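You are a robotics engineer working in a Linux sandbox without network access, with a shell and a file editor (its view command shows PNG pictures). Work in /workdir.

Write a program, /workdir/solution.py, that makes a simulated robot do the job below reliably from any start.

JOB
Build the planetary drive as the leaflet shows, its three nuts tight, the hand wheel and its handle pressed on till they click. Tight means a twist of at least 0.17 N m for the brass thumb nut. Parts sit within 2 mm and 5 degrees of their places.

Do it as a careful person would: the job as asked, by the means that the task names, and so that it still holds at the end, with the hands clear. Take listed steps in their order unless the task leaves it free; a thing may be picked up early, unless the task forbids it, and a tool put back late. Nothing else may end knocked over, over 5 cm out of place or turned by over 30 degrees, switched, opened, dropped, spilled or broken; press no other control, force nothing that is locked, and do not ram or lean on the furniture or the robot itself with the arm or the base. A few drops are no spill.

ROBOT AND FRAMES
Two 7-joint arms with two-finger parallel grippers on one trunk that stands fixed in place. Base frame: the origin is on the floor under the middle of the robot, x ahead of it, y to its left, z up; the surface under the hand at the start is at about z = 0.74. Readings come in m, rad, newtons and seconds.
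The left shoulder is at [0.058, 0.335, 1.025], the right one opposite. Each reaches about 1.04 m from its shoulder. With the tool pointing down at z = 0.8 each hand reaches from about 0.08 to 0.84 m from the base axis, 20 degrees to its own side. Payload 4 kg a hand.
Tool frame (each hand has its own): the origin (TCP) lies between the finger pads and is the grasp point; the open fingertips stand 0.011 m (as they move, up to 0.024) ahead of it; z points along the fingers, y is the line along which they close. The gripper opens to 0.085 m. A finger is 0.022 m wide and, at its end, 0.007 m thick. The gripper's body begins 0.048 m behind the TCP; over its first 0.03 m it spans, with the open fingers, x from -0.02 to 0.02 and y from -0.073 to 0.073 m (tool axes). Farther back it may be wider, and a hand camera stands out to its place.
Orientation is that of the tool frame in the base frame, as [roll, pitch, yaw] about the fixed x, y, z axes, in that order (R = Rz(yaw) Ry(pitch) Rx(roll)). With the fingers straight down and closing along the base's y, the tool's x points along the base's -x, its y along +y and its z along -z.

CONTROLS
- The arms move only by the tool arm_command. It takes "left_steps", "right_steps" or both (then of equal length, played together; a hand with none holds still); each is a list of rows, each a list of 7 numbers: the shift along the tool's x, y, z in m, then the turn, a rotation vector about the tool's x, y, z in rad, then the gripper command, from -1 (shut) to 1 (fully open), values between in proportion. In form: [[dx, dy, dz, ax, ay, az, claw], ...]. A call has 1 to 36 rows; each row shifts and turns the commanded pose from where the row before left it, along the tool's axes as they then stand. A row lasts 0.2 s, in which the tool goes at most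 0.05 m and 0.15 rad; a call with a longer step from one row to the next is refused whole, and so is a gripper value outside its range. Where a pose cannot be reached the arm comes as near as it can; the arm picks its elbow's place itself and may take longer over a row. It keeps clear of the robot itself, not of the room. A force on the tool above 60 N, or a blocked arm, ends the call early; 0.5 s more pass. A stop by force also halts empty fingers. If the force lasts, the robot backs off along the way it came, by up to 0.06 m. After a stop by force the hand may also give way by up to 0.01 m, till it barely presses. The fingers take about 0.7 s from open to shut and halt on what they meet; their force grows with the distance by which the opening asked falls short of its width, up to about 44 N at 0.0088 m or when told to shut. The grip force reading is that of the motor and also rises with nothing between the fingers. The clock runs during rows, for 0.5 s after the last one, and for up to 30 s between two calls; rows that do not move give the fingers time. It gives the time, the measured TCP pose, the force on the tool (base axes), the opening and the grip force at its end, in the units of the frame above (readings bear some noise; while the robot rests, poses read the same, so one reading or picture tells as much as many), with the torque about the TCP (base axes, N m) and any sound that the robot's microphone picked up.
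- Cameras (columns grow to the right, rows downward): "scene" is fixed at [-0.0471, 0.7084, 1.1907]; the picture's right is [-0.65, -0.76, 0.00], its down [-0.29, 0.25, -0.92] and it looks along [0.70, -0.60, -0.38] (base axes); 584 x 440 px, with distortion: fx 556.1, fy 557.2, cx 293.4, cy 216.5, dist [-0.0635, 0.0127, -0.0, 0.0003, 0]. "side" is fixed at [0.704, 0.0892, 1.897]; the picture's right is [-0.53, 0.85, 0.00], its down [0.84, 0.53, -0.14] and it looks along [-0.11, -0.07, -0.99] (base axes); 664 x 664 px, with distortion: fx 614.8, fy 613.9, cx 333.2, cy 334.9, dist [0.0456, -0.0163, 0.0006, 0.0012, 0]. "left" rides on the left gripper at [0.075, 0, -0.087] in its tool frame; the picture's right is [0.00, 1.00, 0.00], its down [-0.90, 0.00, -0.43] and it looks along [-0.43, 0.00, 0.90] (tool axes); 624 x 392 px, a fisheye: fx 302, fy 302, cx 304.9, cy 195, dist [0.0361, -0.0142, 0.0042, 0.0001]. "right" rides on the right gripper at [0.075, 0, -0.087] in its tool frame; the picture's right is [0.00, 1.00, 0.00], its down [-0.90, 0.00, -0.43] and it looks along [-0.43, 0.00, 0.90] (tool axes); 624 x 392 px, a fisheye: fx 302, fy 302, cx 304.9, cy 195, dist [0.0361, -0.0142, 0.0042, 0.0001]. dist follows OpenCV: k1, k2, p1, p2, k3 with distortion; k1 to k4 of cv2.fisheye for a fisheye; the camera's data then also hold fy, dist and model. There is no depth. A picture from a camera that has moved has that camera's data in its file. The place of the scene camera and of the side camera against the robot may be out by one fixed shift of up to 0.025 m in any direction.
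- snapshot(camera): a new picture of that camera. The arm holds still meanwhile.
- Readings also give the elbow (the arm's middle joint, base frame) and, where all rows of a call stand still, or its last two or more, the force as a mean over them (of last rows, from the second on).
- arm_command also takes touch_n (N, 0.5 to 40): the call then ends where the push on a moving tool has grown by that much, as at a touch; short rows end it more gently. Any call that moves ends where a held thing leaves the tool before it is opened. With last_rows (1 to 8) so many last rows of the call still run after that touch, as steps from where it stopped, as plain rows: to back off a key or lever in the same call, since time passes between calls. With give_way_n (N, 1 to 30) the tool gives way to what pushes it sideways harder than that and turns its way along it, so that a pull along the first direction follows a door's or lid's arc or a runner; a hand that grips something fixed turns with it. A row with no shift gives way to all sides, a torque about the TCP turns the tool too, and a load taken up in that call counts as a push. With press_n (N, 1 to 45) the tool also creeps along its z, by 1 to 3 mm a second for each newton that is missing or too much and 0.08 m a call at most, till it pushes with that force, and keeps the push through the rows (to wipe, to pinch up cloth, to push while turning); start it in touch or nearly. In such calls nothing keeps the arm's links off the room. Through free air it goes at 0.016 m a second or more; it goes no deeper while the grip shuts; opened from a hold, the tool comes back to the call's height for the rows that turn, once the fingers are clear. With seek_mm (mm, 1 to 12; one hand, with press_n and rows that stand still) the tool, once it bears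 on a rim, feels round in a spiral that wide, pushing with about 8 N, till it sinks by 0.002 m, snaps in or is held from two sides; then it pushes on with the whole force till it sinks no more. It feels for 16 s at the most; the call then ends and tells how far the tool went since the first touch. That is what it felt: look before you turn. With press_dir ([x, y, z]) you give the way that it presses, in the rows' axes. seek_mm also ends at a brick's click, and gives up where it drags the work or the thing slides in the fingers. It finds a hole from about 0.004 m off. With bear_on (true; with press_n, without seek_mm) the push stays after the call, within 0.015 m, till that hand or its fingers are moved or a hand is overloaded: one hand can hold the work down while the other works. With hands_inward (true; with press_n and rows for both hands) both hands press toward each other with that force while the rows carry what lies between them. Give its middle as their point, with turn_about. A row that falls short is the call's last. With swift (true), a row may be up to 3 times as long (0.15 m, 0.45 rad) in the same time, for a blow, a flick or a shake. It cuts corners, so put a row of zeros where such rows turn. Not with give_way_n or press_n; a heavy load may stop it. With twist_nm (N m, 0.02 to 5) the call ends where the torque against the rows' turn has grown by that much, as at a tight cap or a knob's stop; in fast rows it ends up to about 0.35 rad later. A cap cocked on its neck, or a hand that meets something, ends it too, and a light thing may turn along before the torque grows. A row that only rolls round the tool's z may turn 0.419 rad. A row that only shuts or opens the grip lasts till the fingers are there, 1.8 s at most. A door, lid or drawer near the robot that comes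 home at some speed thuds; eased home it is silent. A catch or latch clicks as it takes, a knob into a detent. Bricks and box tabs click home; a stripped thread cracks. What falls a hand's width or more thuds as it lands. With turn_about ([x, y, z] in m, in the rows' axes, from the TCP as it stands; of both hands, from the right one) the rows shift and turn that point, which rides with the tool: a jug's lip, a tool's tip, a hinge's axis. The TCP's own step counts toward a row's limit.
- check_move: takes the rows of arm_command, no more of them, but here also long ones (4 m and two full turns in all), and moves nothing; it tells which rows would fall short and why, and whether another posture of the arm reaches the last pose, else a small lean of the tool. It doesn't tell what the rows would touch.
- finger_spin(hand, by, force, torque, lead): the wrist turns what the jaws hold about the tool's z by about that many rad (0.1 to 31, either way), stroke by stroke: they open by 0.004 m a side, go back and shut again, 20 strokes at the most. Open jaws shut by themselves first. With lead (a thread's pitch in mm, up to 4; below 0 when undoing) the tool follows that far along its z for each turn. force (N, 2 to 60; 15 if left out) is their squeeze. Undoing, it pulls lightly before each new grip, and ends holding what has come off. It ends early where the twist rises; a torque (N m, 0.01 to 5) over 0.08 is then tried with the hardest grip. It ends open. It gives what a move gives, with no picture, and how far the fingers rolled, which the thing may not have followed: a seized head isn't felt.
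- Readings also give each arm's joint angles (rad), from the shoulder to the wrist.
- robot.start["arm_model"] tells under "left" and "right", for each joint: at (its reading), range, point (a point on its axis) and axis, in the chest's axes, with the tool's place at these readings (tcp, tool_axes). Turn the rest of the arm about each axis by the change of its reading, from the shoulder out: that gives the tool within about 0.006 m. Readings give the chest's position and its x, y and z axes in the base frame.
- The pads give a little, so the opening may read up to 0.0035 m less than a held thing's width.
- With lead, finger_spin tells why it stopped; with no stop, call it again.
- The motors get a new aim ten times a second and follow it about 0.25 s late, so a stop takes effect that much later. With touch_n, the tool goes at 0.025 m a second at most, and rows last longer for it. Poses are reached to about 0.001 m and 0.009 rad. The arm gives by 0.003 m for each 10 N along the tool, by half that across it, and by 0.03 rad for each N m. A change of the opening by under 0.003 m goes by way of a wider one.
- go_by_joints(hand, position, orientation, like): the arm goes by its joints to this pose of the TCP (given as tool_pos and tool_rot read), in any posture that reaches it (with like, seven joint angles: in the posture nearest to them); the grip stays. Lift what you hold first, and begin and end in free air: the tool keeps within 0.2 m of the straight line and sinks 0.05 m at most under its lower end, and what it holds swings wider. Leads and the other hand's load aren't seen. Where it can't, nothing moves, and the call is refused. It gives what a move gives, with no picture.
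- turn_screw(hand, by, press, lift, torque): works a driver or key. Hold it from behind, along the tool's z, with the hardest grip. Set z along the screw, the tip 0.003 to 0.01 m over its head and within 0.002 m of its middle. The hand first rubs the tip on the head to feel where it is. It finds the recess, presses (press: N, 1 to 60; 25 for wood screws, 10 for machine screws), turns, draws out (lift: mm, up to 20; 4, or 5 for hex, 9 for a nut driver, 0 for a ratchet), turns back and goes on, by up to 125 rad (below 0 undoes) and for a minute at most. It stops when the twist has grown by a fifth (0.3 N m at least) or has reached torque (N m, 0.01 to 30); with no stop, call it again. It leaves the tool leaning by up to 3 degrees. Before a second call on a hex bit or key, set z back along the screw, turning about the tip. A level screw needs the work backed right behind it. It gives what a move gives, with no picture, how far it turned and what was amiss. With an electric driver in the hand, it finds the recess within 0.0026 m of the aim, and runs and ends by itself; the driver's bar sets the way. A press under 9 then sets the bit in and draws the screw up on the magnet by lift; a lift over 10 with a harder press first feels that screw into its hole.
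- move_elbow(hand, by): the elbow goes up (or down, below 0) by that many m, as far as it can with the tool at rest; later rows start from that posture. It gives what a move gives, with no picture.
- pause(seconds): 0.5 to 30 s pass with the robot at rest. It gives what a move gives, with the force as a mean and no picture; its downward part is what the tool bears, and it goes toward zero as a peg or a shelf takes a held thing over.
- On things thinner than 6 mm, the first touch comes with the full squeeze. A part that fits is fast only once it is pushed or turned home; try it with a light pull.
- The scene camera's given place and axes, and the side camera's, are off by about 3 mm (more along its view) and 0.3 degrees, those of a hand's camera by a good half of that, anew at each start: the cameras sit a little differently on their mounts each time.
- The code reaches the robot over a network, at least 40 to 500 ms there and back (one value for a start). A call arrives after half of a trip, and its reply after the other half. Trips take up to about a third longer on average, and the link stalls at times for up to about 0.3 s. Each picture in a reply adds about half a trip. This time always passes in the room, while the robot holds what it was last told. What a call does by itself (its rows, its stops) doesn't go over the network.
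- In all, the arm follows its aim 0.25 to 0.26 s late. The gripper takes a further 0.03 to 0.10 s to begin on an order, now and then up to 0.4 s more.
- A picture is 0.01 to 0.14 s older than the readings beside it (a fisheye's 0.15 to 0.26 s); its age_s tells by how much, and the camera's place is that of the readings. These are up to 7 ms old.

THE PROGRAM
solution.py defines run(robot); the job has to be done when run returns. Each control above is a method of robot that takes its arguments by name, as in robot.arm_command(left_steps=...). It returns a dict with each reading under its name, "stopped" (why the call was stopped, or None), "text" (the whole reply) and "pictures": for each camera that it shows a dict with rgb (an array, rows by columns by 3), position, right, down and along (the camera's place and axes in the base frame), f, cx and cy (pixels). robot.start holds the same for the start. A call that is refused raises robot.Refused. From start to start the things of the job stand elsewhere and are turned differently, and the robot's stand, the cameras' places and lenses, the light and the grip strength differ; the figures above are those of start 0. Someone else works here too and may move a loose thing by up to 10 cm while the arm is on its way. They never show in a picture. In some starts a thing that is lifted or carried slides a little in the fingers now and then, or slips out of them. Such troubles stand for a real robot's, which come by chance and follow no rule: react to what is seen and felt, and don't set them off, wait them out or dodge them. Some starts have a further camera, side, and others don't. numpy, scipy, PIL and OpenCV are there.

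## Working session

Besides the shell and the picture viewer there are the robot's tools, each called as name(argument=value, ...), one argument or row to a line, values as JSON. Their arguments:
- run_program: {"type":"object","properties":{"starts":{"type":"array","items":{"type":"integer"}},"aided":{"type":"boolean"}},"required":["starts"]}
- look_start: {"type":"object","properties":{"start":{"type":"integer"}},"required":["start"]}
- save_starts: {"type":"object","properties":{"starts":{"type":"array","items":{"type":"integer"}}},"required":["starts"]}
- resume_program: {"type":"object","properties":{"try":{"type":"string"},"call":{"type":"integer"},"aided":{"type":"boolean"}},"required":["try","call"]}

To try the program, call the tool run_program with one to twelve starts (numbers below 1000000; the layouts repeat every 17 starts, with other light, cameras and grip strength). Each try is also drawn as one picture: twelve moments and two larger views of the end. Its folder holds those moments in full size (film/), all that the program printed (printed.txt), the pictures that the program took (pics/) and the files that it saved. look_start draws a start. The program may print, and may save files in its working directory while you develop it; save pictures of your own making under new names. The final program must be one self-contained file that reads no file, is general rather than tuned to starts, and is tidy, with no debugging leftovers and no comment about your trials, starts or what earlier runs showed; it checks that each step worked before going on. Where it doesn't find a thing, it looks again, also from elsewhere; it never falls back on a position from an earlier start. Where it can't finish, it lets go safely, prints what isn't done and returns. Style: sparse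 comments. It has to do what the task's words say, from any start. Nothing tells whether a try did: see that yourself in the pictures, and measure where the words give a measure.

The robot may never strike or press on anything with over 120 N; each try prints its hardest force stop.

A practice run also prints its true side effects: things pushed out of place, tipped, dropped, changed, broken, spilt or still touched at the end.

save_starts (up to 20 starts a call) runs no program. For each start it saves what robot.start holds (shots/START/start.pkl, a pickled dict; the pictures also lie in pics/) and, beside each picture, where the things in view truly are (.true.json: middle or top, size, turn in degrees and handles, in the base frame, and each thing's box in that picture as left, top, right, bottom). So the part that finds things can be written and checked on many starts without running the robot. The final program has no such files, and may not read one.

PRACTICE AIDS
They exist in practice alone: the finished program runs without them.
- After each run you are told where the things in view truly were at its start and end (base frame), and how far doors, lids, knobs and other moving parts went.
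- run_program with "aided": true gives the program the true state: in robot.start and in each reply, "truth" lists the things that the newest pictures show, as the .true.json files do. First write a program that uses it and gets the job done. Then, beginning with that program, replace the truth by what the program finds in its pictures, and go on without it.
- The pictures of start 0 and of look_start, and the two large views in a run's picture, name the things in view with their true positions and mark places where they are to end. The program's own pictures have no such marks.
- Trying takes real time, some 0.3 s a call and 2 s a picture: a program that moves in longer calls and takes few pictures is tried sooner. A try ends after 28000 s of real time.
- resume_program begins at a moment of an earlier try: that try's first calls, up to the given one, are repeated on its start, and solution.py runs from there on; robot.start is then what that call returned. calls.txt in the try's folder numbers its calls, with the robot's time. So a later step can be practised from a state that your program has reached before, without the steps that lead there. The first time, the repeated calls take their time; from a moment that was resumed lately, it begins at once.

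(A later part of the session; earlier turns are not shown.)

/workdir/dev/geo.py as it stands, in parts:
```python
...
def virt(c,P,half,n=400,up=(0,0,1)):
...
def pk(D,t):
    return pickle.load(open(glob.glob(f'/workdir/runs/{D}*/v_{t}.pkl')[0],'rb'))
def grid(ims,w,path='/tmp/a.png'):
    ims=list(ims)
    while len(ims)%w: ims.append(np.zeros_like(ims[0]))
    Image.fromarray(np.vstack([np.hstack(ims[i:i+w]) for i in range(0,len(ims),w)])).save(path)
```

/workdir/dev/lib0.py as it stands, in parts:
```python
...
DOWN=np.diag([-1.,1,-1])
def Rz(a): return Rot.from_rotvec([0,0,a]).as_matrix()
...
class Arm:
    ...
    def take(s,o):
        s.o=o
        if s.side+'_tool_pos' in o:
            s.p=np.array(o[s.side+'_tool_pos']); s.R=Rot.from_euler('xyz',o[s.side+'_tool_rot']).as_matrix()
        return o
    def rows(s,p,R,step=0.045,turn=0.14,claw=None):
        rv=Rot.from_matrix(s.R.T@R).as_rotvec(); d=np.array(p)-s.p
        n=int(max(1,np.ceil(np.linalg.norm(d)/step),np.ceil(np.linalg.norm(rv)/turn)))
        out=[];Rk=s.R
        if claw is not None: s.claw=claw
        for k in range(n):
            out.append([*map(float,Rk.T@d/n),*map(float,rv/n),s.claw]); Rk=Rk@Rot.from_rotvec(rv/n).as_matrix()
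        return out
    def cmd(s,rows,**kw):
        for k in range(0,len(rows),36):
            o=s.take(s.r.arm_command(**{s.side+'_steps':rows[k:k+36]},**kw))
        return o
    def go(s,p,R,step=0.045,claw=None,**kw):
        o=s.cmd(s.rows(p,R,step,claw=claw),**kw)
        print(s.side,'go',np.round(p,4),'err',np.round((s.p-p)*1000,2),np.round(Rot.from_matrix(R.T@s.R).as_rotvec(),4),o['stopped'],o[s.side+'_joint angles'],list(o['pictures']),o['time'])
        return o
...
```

View /tmp/a.png

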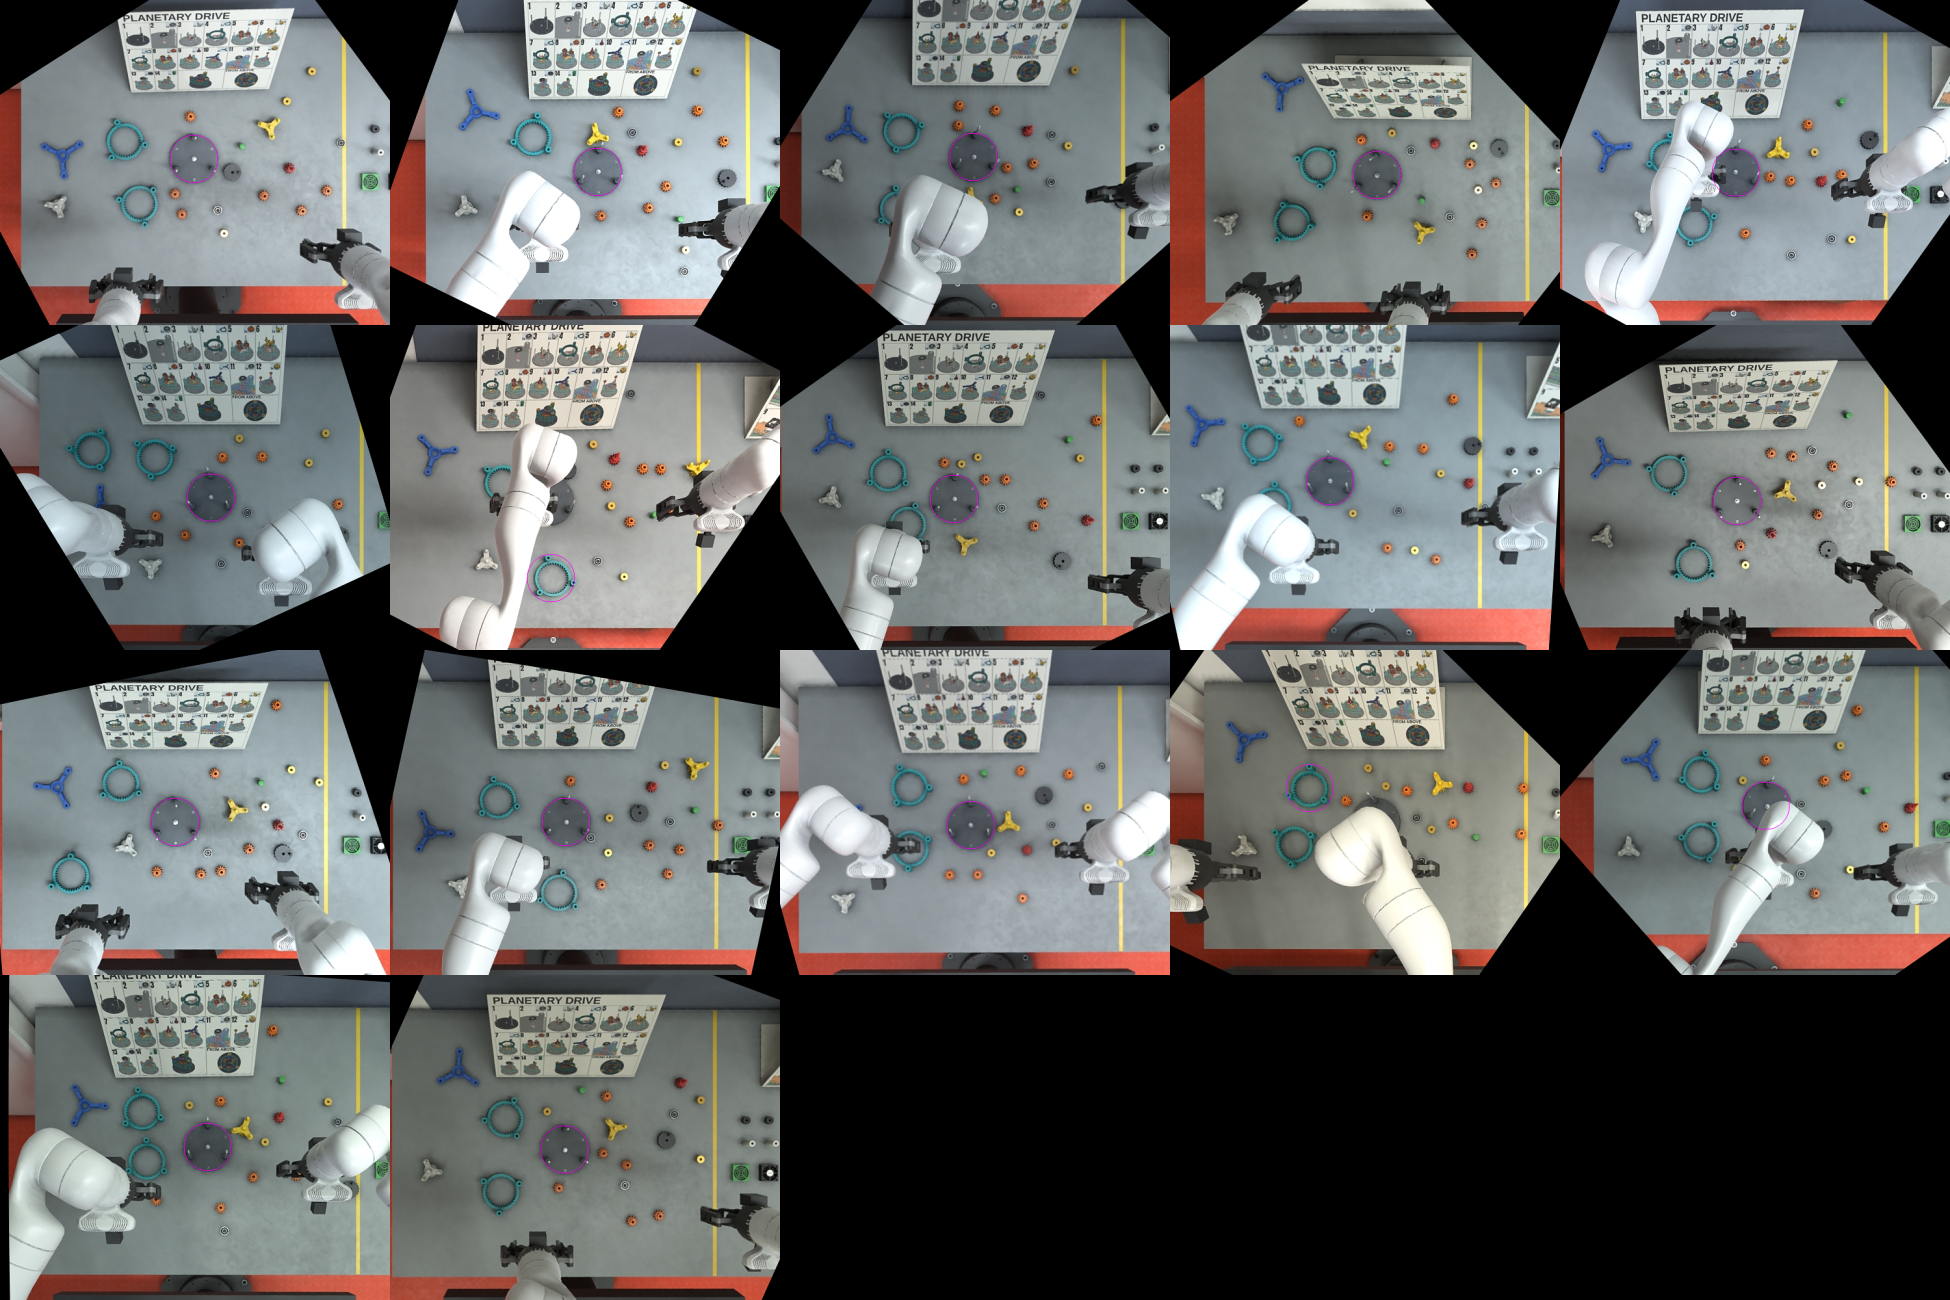

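```bash
cd /workdir; cat dev/lib0.py > solution.py; cat >> solution.py <<'EOF'
def run(robot):
    A=Arm(robot,'right')
    p=np.array([0.42,-0.2,0.80])
    Z=lambda:[0,0,0,0,0,0,A.claw]
    def rep(t):
        print(t,np.round((A.p-p)*1000,2),np.round(Rot.from_matrix(A.R@DOWN.T).as_rotvec()*1000,1),A.o['right_force'],A.o['right_grip_width'],A.o['time'],A.o['stopped'])
    A.go(p,DOWN); rep('go')
    for i in range(2): A.take(robot.pause(seconds=0.5)); rep('pause')
    for i in range(2): A.cmd([Z()]); rep('zero')
    for i in range(4): A.cmd(A.rows(p,DOWN)+[Z()]); rep('corr')
    for d in (0.2,0.2,0.2,0.5,0.5,-0.2,-0.2,-0.5,-0.5,-0.5,2,-2,5,-5):
        A.cmd([[-d/1000,0,0,0,0,0,1],Z()]); rep(f'x{d}')
    for d in (0.3,0.3,0.3,-0.3,-0.3,-0.3,2,-2):
        A.cmd([[0,d/1000,0,0,0,0,1],Z()]); rep(f'y{d}')
    for d in (5,5,5,-5,-5,-5):
        A.cmd([[0,0,-d/1000,0,0,0,1],Z()]); rep(f'z{d}')
    for d in (2,2,2,-2,-2,-2,10,-10):
        A.cmd([[0,0,0,0,0,-d/1000,1],Z()]); rep(f'yaw{d}')
    for w in (0.085,0.06,0.04,0.03,0.02,0.01,0.0):
        A.claw=w/0.0425-1
        A.go([0.42,-0.2,0.772],DOWN); A.cmd([Z()]*4); rep('w')
        A.cmd([[0,0,0.001,0,0,0,A.claw]]*25,touch_n=3); rep('touch')
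        A.take(robot.pause(seconds=0.5)); rep('pause')
        A.cmd([Z()]); rep('zero')
    print(A.o['text'])
    for yaw in (-1,-2,-3,-4,-5,-5.6):
        A.go([0.42,-0.2,0.85],Rz(yaw)@DOWN)
    print(robot.check_move(right_steps=[[0,0,0,0,0,1.0,1]]))
EOF
sed -i 's/^        print(s.side,.go.*$/        print(s.side,"go",np.round((s.p-p)*1000,1),o["stopped"],o[s.side+"_joint angles"])/' solution.py
```

```text
(no output)
```

run_program(
  starts=[0],
  aided=true,
)

```text
start 0: the program ran to its end; ended at 110 s after 87 calls; force stops 0; side effects: none; picture: runs/004_start0/film.png
truly, at the start (base frame, m): ball bearing middle [0.509, -0.032, 0.744], turned 148.0 degrees; ball bearing middle [0.714, -0.407, 0.744], turned -123.0 degrees; pulley carrier middle [0.524, 0.461, 0.758], turned 170.0 degrees; sun carrier middle [0.763, -0.18, 0.761], turned 162.0 degrees; ring gear middle [0.53, 0.215, 0.752], turned -14.0 degrees; planet gear middle [0.553, -0.172, 0.749], turned 59.0 degrees; planet gear middle [0.497, 0.077, 0.749], turned 150.0 degrees; planet gear middle [0.507, -0.287, 0.749], turned 26.0 degrees; ring gear middle [0.726, 0.253, 0.752], turned -69.0 degrees; planet gear middle [0.559, 0.098, 0.749], turned -92.0 degrees; planet gear middle [0.794, 0.051, 0.749], turned 85.0 degrees; planet gear middle [0.568, -0.364, 0.749], turned -60.0 degrees; sun gear middle [0.636, -0.25, 0.765], turned -54.0 degrees; bearing bridge middle [0.66, 0.44, 0.746], turned 94.0 degrees; brass thumb nut middle [0.93, -0.317, 0.747], turned 84.0 degrees; brass thumb nut middle [0.84, -0.241, 0.747], turned -47.0 degrees
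truly, at the end (base frame, m): ball bearing middle [0.509, -0.032, 0.744], turned 148.0 degrees; ball bearing middle [0.714, -0.407, 0.744], turned -123.0 degrees; pulley carrier middle [0.524, 0.461, 0.758], turned 170.0 degrees; sun carrier middle [0.763, -0.18, 0.761], turned 162.0 degrees; ring gear middle [0.53, 0.215, 0.752], turned -14.0 degrees; planet gear middle [0.553, -0.172, 0.749], turned 59.0 degrees; planet gear middle [0.497, 0.077, 0.749], turned 150.0 degrees; planet gear middle [0.507, -0.287, 0.749], turned 26.0 degrees; ring gear middle [0.726, 0.253, 0.752], turned -69.0 degrees; planet gear middle [0.559, 0.098, 0.749], turned -92.0 degrees; planet gear middle [0.794, 0.051, 0.749], turned 85.0 degrees; planet gear middle [0.568, -0.364, 0.749], turned -60.0 degrees; sun gear middle [0.636, -0.25, 0.765], turned -54.0 degrees; bearing bridge middle [0.66, 0.44, 0.746], turned 94.0 degrees; brass thumb nut middle [0.93, -0.317, 0.747], turned 84.0 degrees; brass thumb nut middle [0.84, -0.241, 0.747], turned -47.0 degrees
5, 0.719, -1.895]
right go [0.2 0.  0.4] None [0.796, 0.501, 0.621, 2.021, -0.422, 0.745, -2.381]
{'stopped': None, 'text': 'every row is in reach', 'every row is in reach': '', 'truth': [{'name': 'ball bearing', 'centre': [0.509, -0.032, 0.744], 'size': [0.026, 0.026, 0.008], 'yaw': 148.0, 'tilt': 0, 'foot_top_z': [0.74, 0.748]}, {'name': 'ball bearing', 'centre': [0.714, -0.407, 0.744], 'size': [0.026, 0.026, 0.008], 'yaw': -123.0, 'tilt': 0, 'foot_top_z': [0.74, 0.748]}, {'name': 'pulley carrier', 'centre': [0.524, 0.461, 0.758], 'size': [0.068, 0.061, 0.036], 'yaw': 170.0, 'tilt': 0, 'foot_top_z': [0.74, 0.776]}, {'name': 'sun carrier', 'centre': [0.763, -0.18, 0.761], 'size': [0.068, 0.061, 0.042], 'yaw': 162.0, 'tilt': 0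, 'foot_top_z': [0.74, 0.782]}, {'name': 'ring gear', 'centre': [0.53, 0.215, 0.752], 'size': [0.125, 0.125, 0.025], 'yaw': -14.0, 'tilt': 0, 'foot_top_z': [0.74, 0.765]}, {'name': 'planet gear', 'centre': [0.553, -0.172, 0.749], 'size': [0.034, 0.034, 0.018], 'yaw': 59.0, 'tilt': 0, 'foot_top_z': [0.74, 0.758]}, {'name': 'planet gear', 'centre': [0.497, 0.077, 0.749], 'size': [0.034, 0.034, 0.018], 'yaw': 150.0, 'tilt': 0, 'foot_top_z': [0.74, 0.758]}, {'name': 'planet gear', 'centre': [0.507, -0.287, 0.749], 'size': [0.034, 0.034, 0.018], 'yaw': 26.0, 'tilt': 0, 'foot_top_z': [0.74, 0.758]}, {'name': 'ring gear', 'centre': [0.726, 0.253, 0.752], 'size': [0.125, 0.125, 0.025], 'yaw': -69.0, 'tilt': 0, 'foot_top_z': [0.74, 0.765]}, {'name': 'planet gear', 'centre': [0.559, 0.098, 0.749], 'size': [0.034, 0.034, 0.018], 'yaw': -92.0, 'tilt': 0, 'foot_top_z': [0.74, 0.758]}, {'name': 'planet gear', 'centre': [0.794, 0.051, 0.749], 'size': [0.034, 0.034, 0.018], 'yaw': 85.0, 'tilt': 0, 'foot_top_z': [0.74, 0.758]}, {'name': 'planet gear', 'centre': [0.568, -0.364, 0.749], 'size': [0.034, 0.034, 0.018], 'yaw': -60.0, 'tilt': 0, 'foot_top_z': [0.74, 0.758]}, {'name': 'sun gear', 'centre': [0.636, -0.25, 0.765], 'size': [0.034, 0.034, 0.051], 'yaw': -54.0, 'tilt': 0, 'foot_top_z': [0.74, 0.791]}, {'name': 'bearing bridge', 'centre': [0.66, 0.44, 0.746], 'size': [0.127, 0.113, 0.013], 'yaw': 94.0, 'tilt': 0, 'foot_top_z': [0.74, 0.753]}, {'name': 'brass thumb nut', 'centre': [0.93, -0.317, 0.747], 'size': [0.024, 0.024, 0.015], 'yaw': 84.0, 'tilt': 0, 'foot_top_z': [0.74, 0.755]}, {'name': 'brass thumb nut', 'centre': [0.84, -0.241, 0.747], 'size': [0.024, 0.024, 0.015], 'yaw': -47.0, 'tilt': 0, 'foot_top_z': [0.74, 0.755]}], 'pictures': {}}
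```

```bash
cd /workdir; cat runs/004*/printed.txt | cut -c1-400 | grep -v '^left_'
```

```text
right go [ 0.5 -0.1  1.2] None [-0.216, 0.74, -0.826, 2.026, 0.82, 0.745, 2.016]
go [ 0.5 -0.1  1.2] [0.4 0.  0.4] [0.7, 1.2, 0.7] 0.0851 2.0 None
pause [ 0.5 -0.1  1.3] [ 0.4 -2.   0.4] [-0.4, -0.6, -0.3] 0.0851 3.1 None
pause [ 0.5 -0.1  1.2] [0.4 0.  0.4] [-0.5, -0.2, -0.8] 0.0851 4.2 None
zero [ 0.5 -0.1  1.2] [0.4 0.  0.4] [-0.6, 0.8, -0.4] 0.0851 5.0 None
zero [ 0.5 -0.1  1.2] [0.4 0.  0.4] [-0.2, 0.0, -0.5] 0.0851 5.8 None
corr [0.6 0.  0. ] [0.4 0.  0.4] [0.2, -0.6, 0.0] 0.0851 6.8 None
corr [-0.1 -0.9 -0.9] [0.4 0.  0.4] [0.8, 0.4, -0.1] 0.0851 7.8 None
corr [-1.  -0.3  0.2] [ 0.4 -2.   0.4] [0.5, -0.2, -0.3] 0.0851 8.8 None
corr [-0.2  0.8  0.3] [0.4 0.  0.4] [-0.3, 0.0, 0.3] 0.0851 9.7 None
x0.2 [0.5 1.5 0.1] [0.4 0.  0.4] [1.3, 0.7, 0.5] 0.0851 10.8 None
x0.2 [0.5 1.4 0.1] [0.4 0.  0.4] [-0.2, -0.6, -1.0] 0.0851 11.7 None
x0.2 [ 1.2  0.7 -0.9] [0.4 0.  0.4] [-0.2, 0.1, -0.2] 0.0851 12.7 None
x0.5 [ 1.2  0.7 -0.8] [0.4 0.  0.4] [0.5, -0.1, 0.0] 0.0851 13.7 None
x0.5 [ 2.   0.1 -0.6] [0.4 0.  0.4] [0.0, 0.3, -0.3] 0.0851 14.7 None
x-0.2 [ 1.1  0.6 -0.6] [ 0.4 -2.   0.4] [0.7, -0.8, -0.5] 0.0851 15.7 None
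x-0.2 [ 1.1  0.6 -0.7] [0.4 0.  0.4] [0.1, -0.4, -0.1] 0.0851 16.7 None
x-0.5 [ 1.1  0.6 -0.7] [0.4 0.  0.4] [0.4, 0.4, -0.7] 0.0851 17.7 None
x-0.5 [ 0.3  1.2 -0.9] [ 0.4 -2.   0.4] [-0.8, 0.1, 0.0] 0.0851 18.7 None
x-0.5 [-0.2  0.3 -0.6] [ 0.4 -2.   0.4] [0.6, -0.3, 0.4] 0.0851 19.7 None
x2 [ 2.   0.5 -0.6] [0.4 0.  0.4] [-0.1, -0.3, 0.2] 0.0851 20.6 None
x-2 [0.1 0.7 0.3] [ 0.4 -2.   0.4] [0.2, 0.0, 1.0] 0.0851 21.6 None
x5 [4.6 1.2 0.3] [0.4 0.  0.4] [-0.6, 0.8, -0.7] 0.0851 22.6 None
x-5 [ 0.3  0.7 -0.8] [ 0.4 -2.   0.4] [-0.1, -0.7, 0.2] 0.0851 23.6 None
y0.3 [-0.5  1.4 -0.8] [0.4 0.  0.4] [-0.3, -0.6, 0.4] 0.0851 24.6 None
y0.3 [-0.4  1.4 -0.8] [0.4 0.  0.4] [-0.2, 1.1, 0.6] 0.0851 25.6 None
y0.3 [-0.4  1.4 -0.8] [0.4 0.  0.4] [0.2, 0.2, 0.6] 0.0851 26.6 None
y-0.3 [-0.4  1.4 -0.8] [0.4 0.  0.4] [0.1, 0.4, 0.8] 0.0851 27.6 None
y-0.3 [-0.4  1.4 -0.8] [0.4 0.  0.4] [0.5, 0.2, 0.3] 0.0851 28.6 None
y-0.3 [-0.9  0.6 -0.5] [ 0.4 -2.   0.4] [-0.9, -0.2, -0.3] 0.0851 29.6 None
y2 [-0.6  2.7 -0.7] [0.4 0.  0.4] [0.5, 0.6, -0.3] 0.0851 30.6 None
y-2 [ 0.   0.8 -0.7] [0.4 0.  0.4] [-0.2, -0.4, -0.2] 0.0851 31.6 None
z5 [-0.8  1.1  4.4] [ 0.4 -2.   0.4] [0.6, 0.1, -0.3] 0.0851 32.6 None
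z5 [-0.7  0.9  8.9] [ 0.4 -2.   0.4] [0.2, -0.9, 0.6] 0.0851 33.6 None
z5 [-0.3  1.3 13.8] [ 0.4 -2.   0.4] [0.4, -1.0, -0.8] 0.0851 34.6 None
z-5 [-0.5  1.3  9. ] [0.4 0.  0.4] [1.0, 0.9, 0.1] 0.0851 35.6 None
z-5 [-1.   1.3  3.8] [0.4 0.  0.4] [-0.6, 0.0, 0.3] 0.0851 36.6 None
z-5 [-0.7  0.9 -1.3] [0.4 0.  0.4] [-1.1, -0.2, -0.9] 0.0851 37.6 None
yaw2 [-0.5  1.  -1.1] [ 0.4 -2.   0.4] [-0.4, 0.0, 0.6] 0.0851 38.6 None
yaw2 [-0.6  1.  -1.2] [0.4 0.  0.4] [0.2, 0.9, 0.7] 0.0851 39.5 None
yaw2 [-0.1  1.8 -1. ] [0.4 0.  0.4] [-0.5, 0.3, -0.4] 0.0851 40.5 None
yaw-2 [-0.1  1.7 -1. ] [0.4 0.  0.4] [-0.7, -1.3, -0.4] 0.0851 41.5 None
yaw-2 [-0.1  1.7 -1. ] [0.4 0.  0.4] [0.1, 0.8, -0.3] 0.0851 42.5 None
yaw-2 [-0.1  1.7 -1. ] [0.4 0.  0.4] [0.4, -0.3, 1.0] 0.0851 43.5 None
yaw10 [-0.7  1.2 -1.2] [-0.6 -0.   8.6] [0.4, 0.1, -0.4] 0.0851 44.5 None
yaw-10 [-0.7  1.2 -1.1] [-0.6 -2.   0.6] [-0.1, 0.2, -0.6] 0.0851 45.5 None
right go [-0.2 -1.2  0.5] None [-0.175, 0.789, -0.757, 2.047, 0.892, 0.675, 1.958]
w [ -0.2  -1.2 -27.5] [0.4 2.  0.4] [0.2, -0.9, 0.7] 0.0851 47.7 None
touch [  0.4  -0.7 -49. ] [0.4 2.  0.4] [-0.1, -0.9, 0.3] 0.0851 53.0 stopped in row 24 (right hand): the force on the tool changed by as much as was asked; the commanded pose now lies on the row's line, as far along as the tool got
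pause [  0.4  -0.7 -49. ] [0.4 2.  0.4] [-0.1, -0.1, -0.3] 0.0851 54.1 None
zero [  0.5  -0.6 -49. ] [0.4 2.  0.4] [0.7, 0.7, 0.4] 0.0851 54.9 None
right go [-1.2  1.5  0.4] None [-0.166, 0.789, -0.757, 2.047, 0.894, 0.674, 1.95]
w [ -1.1   1.4 -27.5] [0.4 2.  0.4] [-0.5, 0.4, 0.6] 0.0604 57.6 None
touch [ -0.1   0.9 -41.2] [0.4 2.  0.4] [0.6, -0.1, 0.7] 0.0604 61.2 stopped in row 15 (right hand): the force on the tool changed by as much as was asked; the commanded pose now lies on the row's line, as far along as the tool got
pause [ -0.1   0.9 -41.2] [0.4 2.  0.4] [-0.2, -1.1, -0.6] 0.0604 62.3 None
zero [ -0.1   0.9 -41.2] [0.4 2.  0.4] [0.3, -0.1, 0.0] 0.0604 63.1 None
right go [-1.3  0.  -0.3] None [-0.169, 0.789, -0.754, 2.051, 0.897, 0.67, 1.95]
w [ -1.1   0.1 -28.2] [0.4 2.  0.4] [1.0, -0.1, -0.3] 0.0405 65.3 None
touch [ -0.2   0.  -37.5] [0.4 2.  0.4] [-0.2, -0.4, -0.3] 0.0405 68.0 stopped in row 11 (right hand): the force on the tool changed by as much as was asked; the commanded pose now lies on the row's line, as far along as the tool got
pause [ -0.3   0.  -37.5] [0.4 2.  0.4] [0.9, -0.5, 0.3] 0.0405 69.1 None
zero [ -0.3   0.  -37.5] [0.4 2.  0.4] [0.6, -0.4, 0.0] 0.0405 69.9 None
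right go [ 0.  -0.6  0.4] None [-0.173, 0.789, -0.757, 2.047, 0.894, 0.674, 1.957]
w [  0.   -0.4 -27.6] [0.4 2.  0.4] [0.1, -0.8, 0.0] 0.0304 72.1 None
touch [ -0.1  -0.7 -36.4] [0.4 2.  0.4] [0.5, -0.4, -0.2] 0.0304 74.8 stopped in row 11 (right hand): the force on the tool changed by as much as was asked; the commanded pose now lies on the row's line, as far along as the tool got
pause [  0.   -0.6 -36.4] [0.4 2.  0.4] [0.0, -0.5, -0.4] 0.0304 75.9 None
zero [  0.   -0.6 -36.4] [0.4 2.  0.4] [0.2, 0.8, -0.1] 0.0304 76.7 None
right go [ 0.2  0.  -1.1] None [-0.169, 0.792, -0.754, 2.046, 0.897, 0.672, 1.953]
w [  0.2  -0.1 -29.1] [0.4 2.  0.4] [-0.1, 1.3, -0.5] 0.0199 78.9 None
touch [  0.1  -0.5 -35.8] [-5.6 -5.   1.6] [0.7, 0.9, -0.1] 0.0199 81.4 stopped in row 9 (right hand): the force on the tool changed by as much as was asked; the commanded pose now lies on the row's line, as far along as the tool got
pause [  0.5   0.2 -35.9] [-5.6 -5.   0.4] [-0.5, -0.6, 0.6] 0.0199 82.5 None
zero [  0.5   0.2 -35.8] [-5.6 -5.   0.4] [0.7, 0.2, 0.6] 0.0199 83.3 None
right go [0.1 0.  0.5] None [-0.171, 0.789, -0.757, 2.046, 0.894, 0.675, 1.955]
w [  0.    0.  -27.6] [ 0.4  2.  -0.6] [-0.5, 0.6, 0.3] 0.009 86.0 None
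touch [ -1.   -0.4 -35.8] [ 0.4  2.  -0.6] [0.5, 0.1, 0.3] 0.009 88.6 stopped in row 10 (right hand): the force on the tool changed by as much as was asked; the commanded pose now lies on the row's line, as far along as the tool got
pause [ -0.9  -0.4 -35.8] [ 0.4  2.  -0.6] [-0.3, -0.6, 0.3] 0.009 89.7 None
zero [ -0.9  -0.4 -35.8] [ 0.4  2.  -0.6] [0.1, 0.1, -0.3] 0.009 90.5 None
right go [ 0.3 -0.1  0.2] None [-0.171, 0.789, -0.756, 2.046, 0.892, 0.674, 1.951]
w [  0.3   0.2 -27.9] [-0.6  2.  -5.6] [0.2, -0.1, 0.4] 0.0 92.8 None
touch [  1.1   0.4 -36.2] [-0.6  2.  -5.6] [-0.2, 0.6, -0.2] 0.0 95.5 stopped in row 10 (right hand): the force on the tool changed by as much as was asked; the commanded pose now lies on the row's line, as far along as the tool got
pause [  1.1   0.4 -36.2] [-0.6  2.  -5.6] [-0.6, 0.5, 0.8] 0.0 96.6 None
zero [  1.1   0.4 -36.2] [-0.6  2.  -5.6] [0.3, -0.9, 1.1] 0.0 97.3 None
time: 97.3
right_tool_pos: [0.4211, -0.1996, 0.7638]
right_tool_rot: [-3.141, -0.002, 3.136]
right_force: [0.3, -0.9, 1.1]
right_mean force: [-0.03, 0.33, -0.06]
right_ft_torque: [-0.05, 0.0, 0.01]
right_grip_width: 0.0
right_grip_force: 33.3
right_joint angles: [-0.157, 0.805, -0.735, 2.047, 0.915, 0.654, 1.934]
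right_elbow: [0.3533, -0.3821, 1.3181]
right joints allow a turn about the tool's z of: [6.283, -1.396]
chest position: [-0.0, -0.0002, 1.0248]
chest axes: [[1.0, 0.0, 0.0], [0.0, 1.0, 0.0], [0.0, 0.0, 1.0]]
right go [ 0.4 -0.7  1.2] None [-0.14, 0.55, -0.668, 1.993, 0.487, 0.754, 1.323]
right go [-1.5  0.8 -1.3] None [0.059, 0.49, -0.387, 1.998, 0.276, 0.703, 0.527]
right go [ 0.1 -1.5  1. ] None [0.264, 0.457, -0.105, 2.0, 0.079, 0.691, -0.276]
right go [-0.3  1.2 -0.6] None [0.473, 0.454, 0.169, 2.011, -0.117, 0.684, -1.089]
right go [ 0.5 -0.4  0.4] None [0.675, 0.475, 0.45, 2.014, -0.305, 0.719, -1.895]
right go [0.2 0.  0.4] None [0.796, 0.501, 0.621, 2.021, -0.422, 0.745, -2.381]
{'stopped': None, 'text': 'every row is in reach', 'every row is in reach': '', 'truth': [{'name': 'ball bearing', 'centre': [0.509, -0.032, 0.744], 'size': [0.026, 0.026, 0.008], 'yaw': 148.0, 'tilt': 0, 'foot_top_z': [0.74, 0.748]}, {'name': 'ball bearing', 'centre': [0.714, -0.407, 0.744], 'size': [0.026, 0.026, 0.008], 'yaw': -123.0, 'tilt': 0, 'foot_top_z': [0.74, 0.748]}, {'name': 'pulley ca
```

```bash
cd /workdir; cat > /tmp/v.py <<'EOF'
import sys; sys.path.insert(0,'dev')
from geo import *
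def back(c,P,half,n,px,z):
    P=np.array(P,float); a=P-c['position']; a/=np.linalg.norm(a); up=np.array([0,0,1.])
    if abs(a@up)>0.97: up=np.array([1.,0,0])
    r=np.cross(a,up); r/=np.linalg.norm(r); d=np.cross(a,r)
    Q=P+((px[0]-(n-1)/2)*r+(px[1]-(n-1)/2)*d)*2*half/n
    v=Q-c['position']; return np.round(c['position']+v*(z-c['position'][2])/v[2],4)
print(back(pk('003','suncar_top'),(0.763,-0.18,.755),.04,340,(201,157),.782))
print(back(pk('003','pulcar_top'),(0.524,0.461,.755),.045,340,(200,183),.776))
print(back(pk('003','handle_top'),(0.6985,-0.1147,.755),.025,340,(95,147),.765))
print(back(pk('003','wheel_top'),(0.619,-0.085,.755),.035,340,(128,156),.752))
print(back(pk('003','nut_top'),(0.431,-0.06,.755),.025,340,(104,126),.755))
print(back(pk('003','planet_top'),(0.553,-0.172,.755),.025,340,(174,187),.758))
print(back(pk('003','sun_top'),(0.636,-0.25,.755),.04,340,(168,178),.791))
print(back(pk('003','base_top'),(0.661,0.033,.775),.09,520,(237,262),.756))
EOF
python3 /tmp/v.py
cat > dev/lib0.py <<'EOF'
import numpy as np, cv2, time, pickle
from scipy.spatial.transform import Rotation as Rot
DOWN=np.diag([-1.,1,-1])
def Rz(a): return Rot.from_rotvec([0,0,a]).as_matrix()
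def Ry(a): return Rot.from_rotvec([0,a,0]).as_matrix()
def Rx(a): return Rot.from_rotvec([a,0,0]).as_matrix()
CAM=np.array([0.075,0,-0.087])
LOG=open('log.txt','w')
def log(*a): print(*a,file=LOG,flush=True)
def tip(w): return np.interp(w,[0,.009,.02,.03,.04,.06,.085],[.0238,.0242,.0242,.0236,.0225,.0188,.011])
class Arm:
    def __init__(s,robot,side):
        s.r=robot; s.side=side; s.claw=1.0; s.take(robot.start)
    def take(s,o):
        s.o=o
        s.p=np.array(o[s.side+'_tool_pos']); s.R=Rot.from_euler('xyz',o[s.side+'_tool_rot']).as_matrix()
        s.w=o[s.side+'_grip_width']; s.F=np.array(o[s.side+'_force'])
        return o
    def rows(s,p,R,step=0.045,turn=0.14):
        rv=Rot.from_matrix(s.R.T@R).as_rotvec(); d=np.array(p)-s.p
        n=int(max(1,np.ceil(np.linalg.norm(d)/step),np.ceil(np.linalg.norm(rv)/turn)))
        out=[];Rk=s.R
        for k in range(n):
            out.append([*map(float,Rk.T@d/n),*map(float,rv/n),s.claw]); Rk=Rk@Rot.from_rotvec(rv/n).as_matrix()
        return out
    def still(s,n): return [[0,0,0,0,0,0,s.claw]]*n
    def cmd(s,rows,**kw):
        for k in range(0,len(rows),36):
            o=s.take(s.r.arm_command(**{s.side+'_steps':rows[k:k+36]},**kw))
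        return o
    def go(s,p,R,step=0.045,w=None,wait=0,**kw):
        if w is not None: s.claw=w/0.0425-1
        o=s.cmd(s.rows(p,R,step)+s.still(wait),**kw)
        log(s.side,'go',np.round(p,4),'err',np.round((s.p-p)*1000,1),np.round(Rot.from_matrix(s.R@R.T).as_rotvec()*1000),o['stopped'],s.w,s.F)
        return o
    def grip(s,w):
        s.claw=w/0.0425-1; s.cmd(s.still(2)); log('grip',w,s.w,s.o[s.side+'_grip_force'],s.F)
    def snap(s,tag,other=None):
        o=s.r.snapshot(camera=s.side); pic=o['pictures'][s.side]
        pic['p']=s.p; pic['R']=s.R; pic['w']=s.w
        if other: pic['op']=other.p; pic['oR']=other.R; pic['ow']=other.w
        pickle.dump(pic,open(f'v_{tag}.pkl','wb'))
EOF
cat dev/lib0.py > solution.py; cat >> solution.py <<'EOF'
def run(robot):
    L=Arm(robot,'left'); Rr=Arm(robot,'right')
    B=np.array([0.6645,0.042,0.88])
    for A,O,sg in ((L,Rr,1),(Rr,L,-1)):
        O.go([0.35,-0.4*sg,1.0],DOWN)
        A.go(B-[0.03,0,-0.02],DOWN)
        for k in range(5):
            A.go(B-[0.01,0,0],Rz(-k*1.2)@DOWN,wait=2); A.snap(f'cal{A.side}{k}')
        A.go(B-[0.01,0,0],Rz(-2.4)@DOWN)
        A.go(B-[0.06,0,-0.01],Rz(-1.0)@DOWN,wait=2); A.snap(f'cal{A.side}5')
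        A.go(B-[0.07,0,0.03],Ry(-0.45)@DOWN,wait=2); A.snap(f'cal{A.side}6')
        A.go(B-[0.05,0,0.0],Rz(-0.8*sg)@Ry(-0.5)@Rz(0.3*sg)@DOWN,wait=2); A.snap(f'cal{A.side}7')
        A.go([0.45,0.25*sg,1.0],DOWN)
    RP=[('planet',0.5505,-0.1726,0.7505,0,.03),('sun',0.6345,-0.2497,0.772,0,.03),('suncar',0.7625,-0.1875,0.771,-0.3,.024),('nut',0.4375,-0.0503,0.748,0,.04),('wheel',0.622,-0.0763,0.745,-0.5,.064),('handle',0.7018,-0.1045,0.754,0,.034),('bear',0.509,-0.032,0.744,0,.04)]
    LP=[('pulcar',0.521,0.4544,0.765,0,.024),('ring',0.541,0.266,0.752,-0.23,.032),('bridge',0.643,0.441,0.7475,0,.028)]
    for H,V,sg,PP in ((Rr,L,1,RP),(L,Rr,-1,LP)):
        H.go([0.45,-0.3*sg,0.95],DOWN)
        P=np.array([0.45,0,0.97])
        V.go([0.45,0.3*sg,0.98],DOWN)
        RV=Rz(-sg*np.pi/2)@Ry(-np.pi/2-0.1)@Rz(-np.pi)@DOWN
        V.go([0.45,0.2*sg,0.95],Rz(-np.pi/2 if sg<0 else -2.6)@DOWN)
        V.go([0.45,0.2*sg,0.95],Rz(-np.pi/2 if sg<0 else -1.5*np.pi)@DOWN)
        V.go([0.45,0.15*sg,0.92],RV)
        for name,x,y,z,yaw,w in PP:
            R=Rz(yaw)@DOWN; t=tip(w-0.014)
            H.go([x,y,0.85],R,w=w); H.go([x,y,z+t+0.004],R); H.go([x,y,z+t],R); H.grip(0)
            p0=H.p.copy(); H.snap(name+'_g0')
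            H.go([x,y,0.85],R,step=0.02,wait=2); H.snap(name+'_g1')
            H.go([0.5,-0.15*sg,0.93],R)
            big=0.06 if name in('ring','bridge') else 0.02 if 'car' in name else 0
            V.go(P+[0,sg*(0.095+big),0]-RV@CAM,RV)
            for k,a in enumerate((0,0.8,1.57)):
                RH=Rx(sg*a)@DOWN
                H.go(P-RH[:,2]*(t+0.005),RH,wait=2); V.snap(f'{name}_s{k}',H)
            H.go([0.5,-0.15*sg,0.93],R)
            H.go([x,y,0.85],R); H.go(p0+[0,0,0.001],R,step=0.02); H.grip(w); H.go([x,y,0.85],R); H.go([0.55,-0.2*sg,0.92],R)
        V.go([0.45,0.2*sg,0.95],Rz(-np.pi/2 if sg<0 else -1.5*np.pi)@DOWN)
        V.go([0.45,0.3*sg,0.95],Rz(-np.pi/2 if sg<0 else -2.6)@DOWN)
        V.go([0.45,0.3*sg,0.95],DOWN)
EOF
```

```text
[ 0.7559 -0.187   0.782 ]
[0.5209 0.4542 0.776 ]
[ 0.7004 -0.1043  0.765 ]
[ 0.6219 -0.0762  0.752 ]
[ 0.4374 -0.0504  0.755 ]
[ 0.5505 -0.1727  0.758 ]
[ 0.634  -0.2499  0.791 ]
[0.6617 0.0397 0.756 ]
```

```bash
cd /workdir; sed -i 's/0.7625,-0.1875/0.7559,-0.187/; s/0.7018,-0.1045/0.7004,-0.1043/; s/0.6645,0.042,0.88/0.6617,0.04,0.88/' solution.py
```

```text
(no output)
```

run_program(
  starts=[0],
)

```text
start 0: the program ran to its end; ended at 384 s after 266 calls; force stops 1, the hardest at 60 N; side effects: none; picture: runs/005_start0/film.png
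truly, at the start (base frame, m): ball bearing middle [0.509, -0.032, 0.744], turned 148.0 degrees; ball bearing middle [0.714, -0.407, 0.744], turned -123.0 degrees; pulley carrier middle [0.524, 0.461, 0.758], turned 170.0 degrees; sun carrier middle [0.763, -0.18, 0.761], turned 162.0 degrees; ring gear middle [0.53, 0.215, 0.752], turned -14.0 degrees; planet gear middle [0.553, -0.172, 0.749], turned 59.0 degrees; planet gear middle [0.497, 0.077, 0.749], turned 150.0 degrees; planet gear middle [0.507, -0.287, 0.749], turned 26.0 degrees; ring gear middle [0.726, 0.253, 0.752], turned -69.0 degrees; planet gear middle [0.559, 0.098, 0.749], turned -92.0 degrees; planet gear middle [0.794, 0.051, 0.749], turned 85.0 degrees; planet gear middle [0.568, -0.364, 0.749], turned -60.0 degrees; sun gear middle [0.636, -0.25, 0.765], turned -54.0 degrees; bearing bridge middle [0.66, 0.44, 0.746], turned 94.0 degrees; brass thumb nut middle [0.93, -0.317, 0.747], turned 84.0 degrees; brass thumb nut middle [0.84, -0.241, 0.747], turned -47.0 degrees
truly, at the end (base frame, m): ball bearing middle [0.508, -0.032, 0.744], turned 138.0 degrees; ball bearing middle [0.714, -0.407, 0.744], turned -123.0 degrees; pulley carrier middle [0.525, 0.46, 0.758], turned 169.0 degrees; sun carrier middle [0.766, -0.182, 0.761], turned 161.0 degrees; ring gear middle [0.53, 0.213, 0.752], turned -14.0 degrees; planet gear middle [0.553, -0.173, 0.749], turned 67.0 degrees; planet gear middle [0.497, 0.077, 0.749], turned 150.0 degrees; planet gear middle [0.507, -0.287, 0.749], turned 26.0 degrees; ring gear middle [0.726, 0.253, 0.752], turned -69.0 degrees; planet gear middle [0.559, 0.098, 0.749], turned -92.0 degrees; planet gear middle [0.794, 0.051, 0.749], turned 85.0 degrees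; planet gear middle [0.568, -0.364, 0.749], turned -60.0 degrees; sun gear middle [0.636, -0.25, 0.765], turned -52.0 degrees; bearing bridge middle [0.659, 0.44, 0.746], turned 90.0 degrees; brass thumb nut middle [0.93, -0.317, 0.747], turned 84.0 degrees; brass thumb nut middle [0.84, -0.241, 0.747], turned -47.0 degrees
```

```bash
cd /workdir; grep -n grip runs/005*/log.txt; awk '/err/' runs/005*/log.txt | grep -v None | head; python3 - <<'EOF'
import re,glob
for i,l in enumerate(open(glob.glob('/workdir/runs/005*/log.txt')[0])):
    m=re.search(r'err \[(.*?)\]',l)
    if m and max(abs(float(x)) for x in m.group(1).split())>4: print(i,l.strip())
EOF
```

```text
33:grip 0 0.0158 43.8 [-1.4 -0.1  2.7]
43:grip 0.03 0.0296 0.1 [ 0.4 -0.9  0.1]
49:grip 0 0.0097 43.7 [-0.3 -0.8  0.6]
59:grip 0.03 0.0299 0.0 [ 0.1  0.  -0.3]
65:grip 0 0.0101 43.4 [-0.5 -0.8  2.5]
75:grip 0.024 0.0243 0.1 [ 0.2 -0.7 -0.4]
81:grip 0 0.0239 43.7 [ 0.6 -0.2  0. ]
91:grip 0.04 0.0398 0.0 [ 0.2  0.3 -0.1]
97:grip 0 0.0538 43.8 [-0.1 -0.5  0.8]
107:grip 0.064 0.0643 0.1 [ 0.3  0.2 -0.2]
113:grip 0 0.0189 43.9 [-0.8  0.4  0.7]
123:grip 0.034 0.0338 0.0 [ 0.3 -0.1  0. ]
129:grip 0 0.0256 43.3 [ 3.2 -5.6  3.8]
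139:grip 0.04 0.0407 0.0 [ 1.1  0.7 -1.1]
153:grip 0 0.0098 43.9 [ 0.2 -0.6 -0.4]
163:grip 0.024 0.0242 0.0 [-0.1 -0.5  0.5]
169:grip 0 0.018 44.0 [ 0.4 -0.5  0.2]
179:grip 0.032 0.0315 0.0 [ 0.   0.3 -0.5]
185:grip 0 0.0103 44.0 [ 1.3 -0.2 -0.4]
195:grip 0.028 0.0276 0.1 [ 0.5 -1.  -0.8]
right go [ 0.5  -0.15  0.93] err [ -4.4  60.9 -68.2] [-121.   32.  -18.] stopped in row 4 (right hand): the force on the tool passed its limit at 60 N (the readings are from after the stop); the commanded pose is now the measured one 0.0256 [1.1 0.3 2.1]
right go [0.45   0.     0.9988] err [ 19.4 -49.9 -59.7] [-70.  46. -54.] stopped in row 5 (left hand): the arm was blocked (hand on the other arm); the commanded pose is now the measured one 0.0256 [-0.3 -2.3 -3.5]
23 right go [ 0.45 -0.25  1.  ] err [-0.4  0.5  4.8] [ 6. -7. -0.] None 0.0851 [ 0.4 -0.3  0.8]
125 right go [ 0.509 -0.032  0.85 ] err [ 4.9 -5.4 -2.2] [  4.   9. -16.] None 0.0396 [ 7.  -5.7  3.4]
129 right go [ 0.509 -0.032  0.85 ] err [ -3.7  -3.6 -15.9] [-70.   7. -10.] None 0.0256 [  6.   -7.6 -23.8]
130 right go [ 0.5  -0.15  0.93] err [ -4.4  60.9 -68.2] [-121.   32.  -18.] stopped in row 4 (right hand): the force on the tool passed its limit at 60 N (the readings are from after the stop); the commanded pose is now the measured one 0.0256 [1.1 0.3 2.1]
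131 left go [4.500e-01 9.000e-04 9.041e-01] err [-13.3 -12.8  26.6] [-46. -75. -54.] None 0.0855 [-2.1  0.2  1.6]
132 right go [0.45   0.     0.9988] err [ 19.4 -49.9 -59.7] [-70.  46. -54.] stopped in row 5 (left hand): the arm was blocked (hand on the other arm); the commanded pose is now the measured one 0.0256 [-0.3 -2.3 -3.5]
141 left go [0.45 0.2  0.95] err [-13.   30.6  31.5] [-251.  -42.   12.] None 0.085 [ 0.8  0.4 -0.2]
156 left go [0.45   0.     0.9992] err [ 1.7 -4.2 -2.8] [-2. -0.  2.] None 0.0098 [ 0.1 -1.1 -0.9]
160 left go [0.521  0.4544 0.85  ] err [-0.1  5.1 -2.3] [-1.  0. -7.] None 0.0098 [-0.5  0.  -0.6]
196 left go [0.55 0.2  0.92] err [ 4.3 -1.1 -1.5] [-6. -2.  4.] None 0.0276 [-0.7  1.  -0.2]
```

```bash
cd /workdir; cat > /tmp/v.py <<'EOF'
import sys; sys.path.insert(0,'dev')
from geo import *
def row(n,half,off,size=400):
    out=[]
    for k in range(3):
        c=pk('005',f'{n}_s{k}')
        P=c['op']+c['oR'][:,2]*off
        im=virt(c,P,half,size).copy()
        a=np.clip((im/255.)**0.75*255,0,255).astype(np.uint8)
        out.append(a)
    return out
grid(row('planet',.024,.026)+row('sun',.034,.031)+row('suncar',.04,.034)+row('pulcar',.04,.031),3)
grid(row('nut',.02,.024)+row('wheel',.034,.02)+row('handle',.022,.024)+row('bridge',.07,.02),3,'/tmp/b.png')
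EOF
python3 /tmp/v.py
```

```text
(no output)
```

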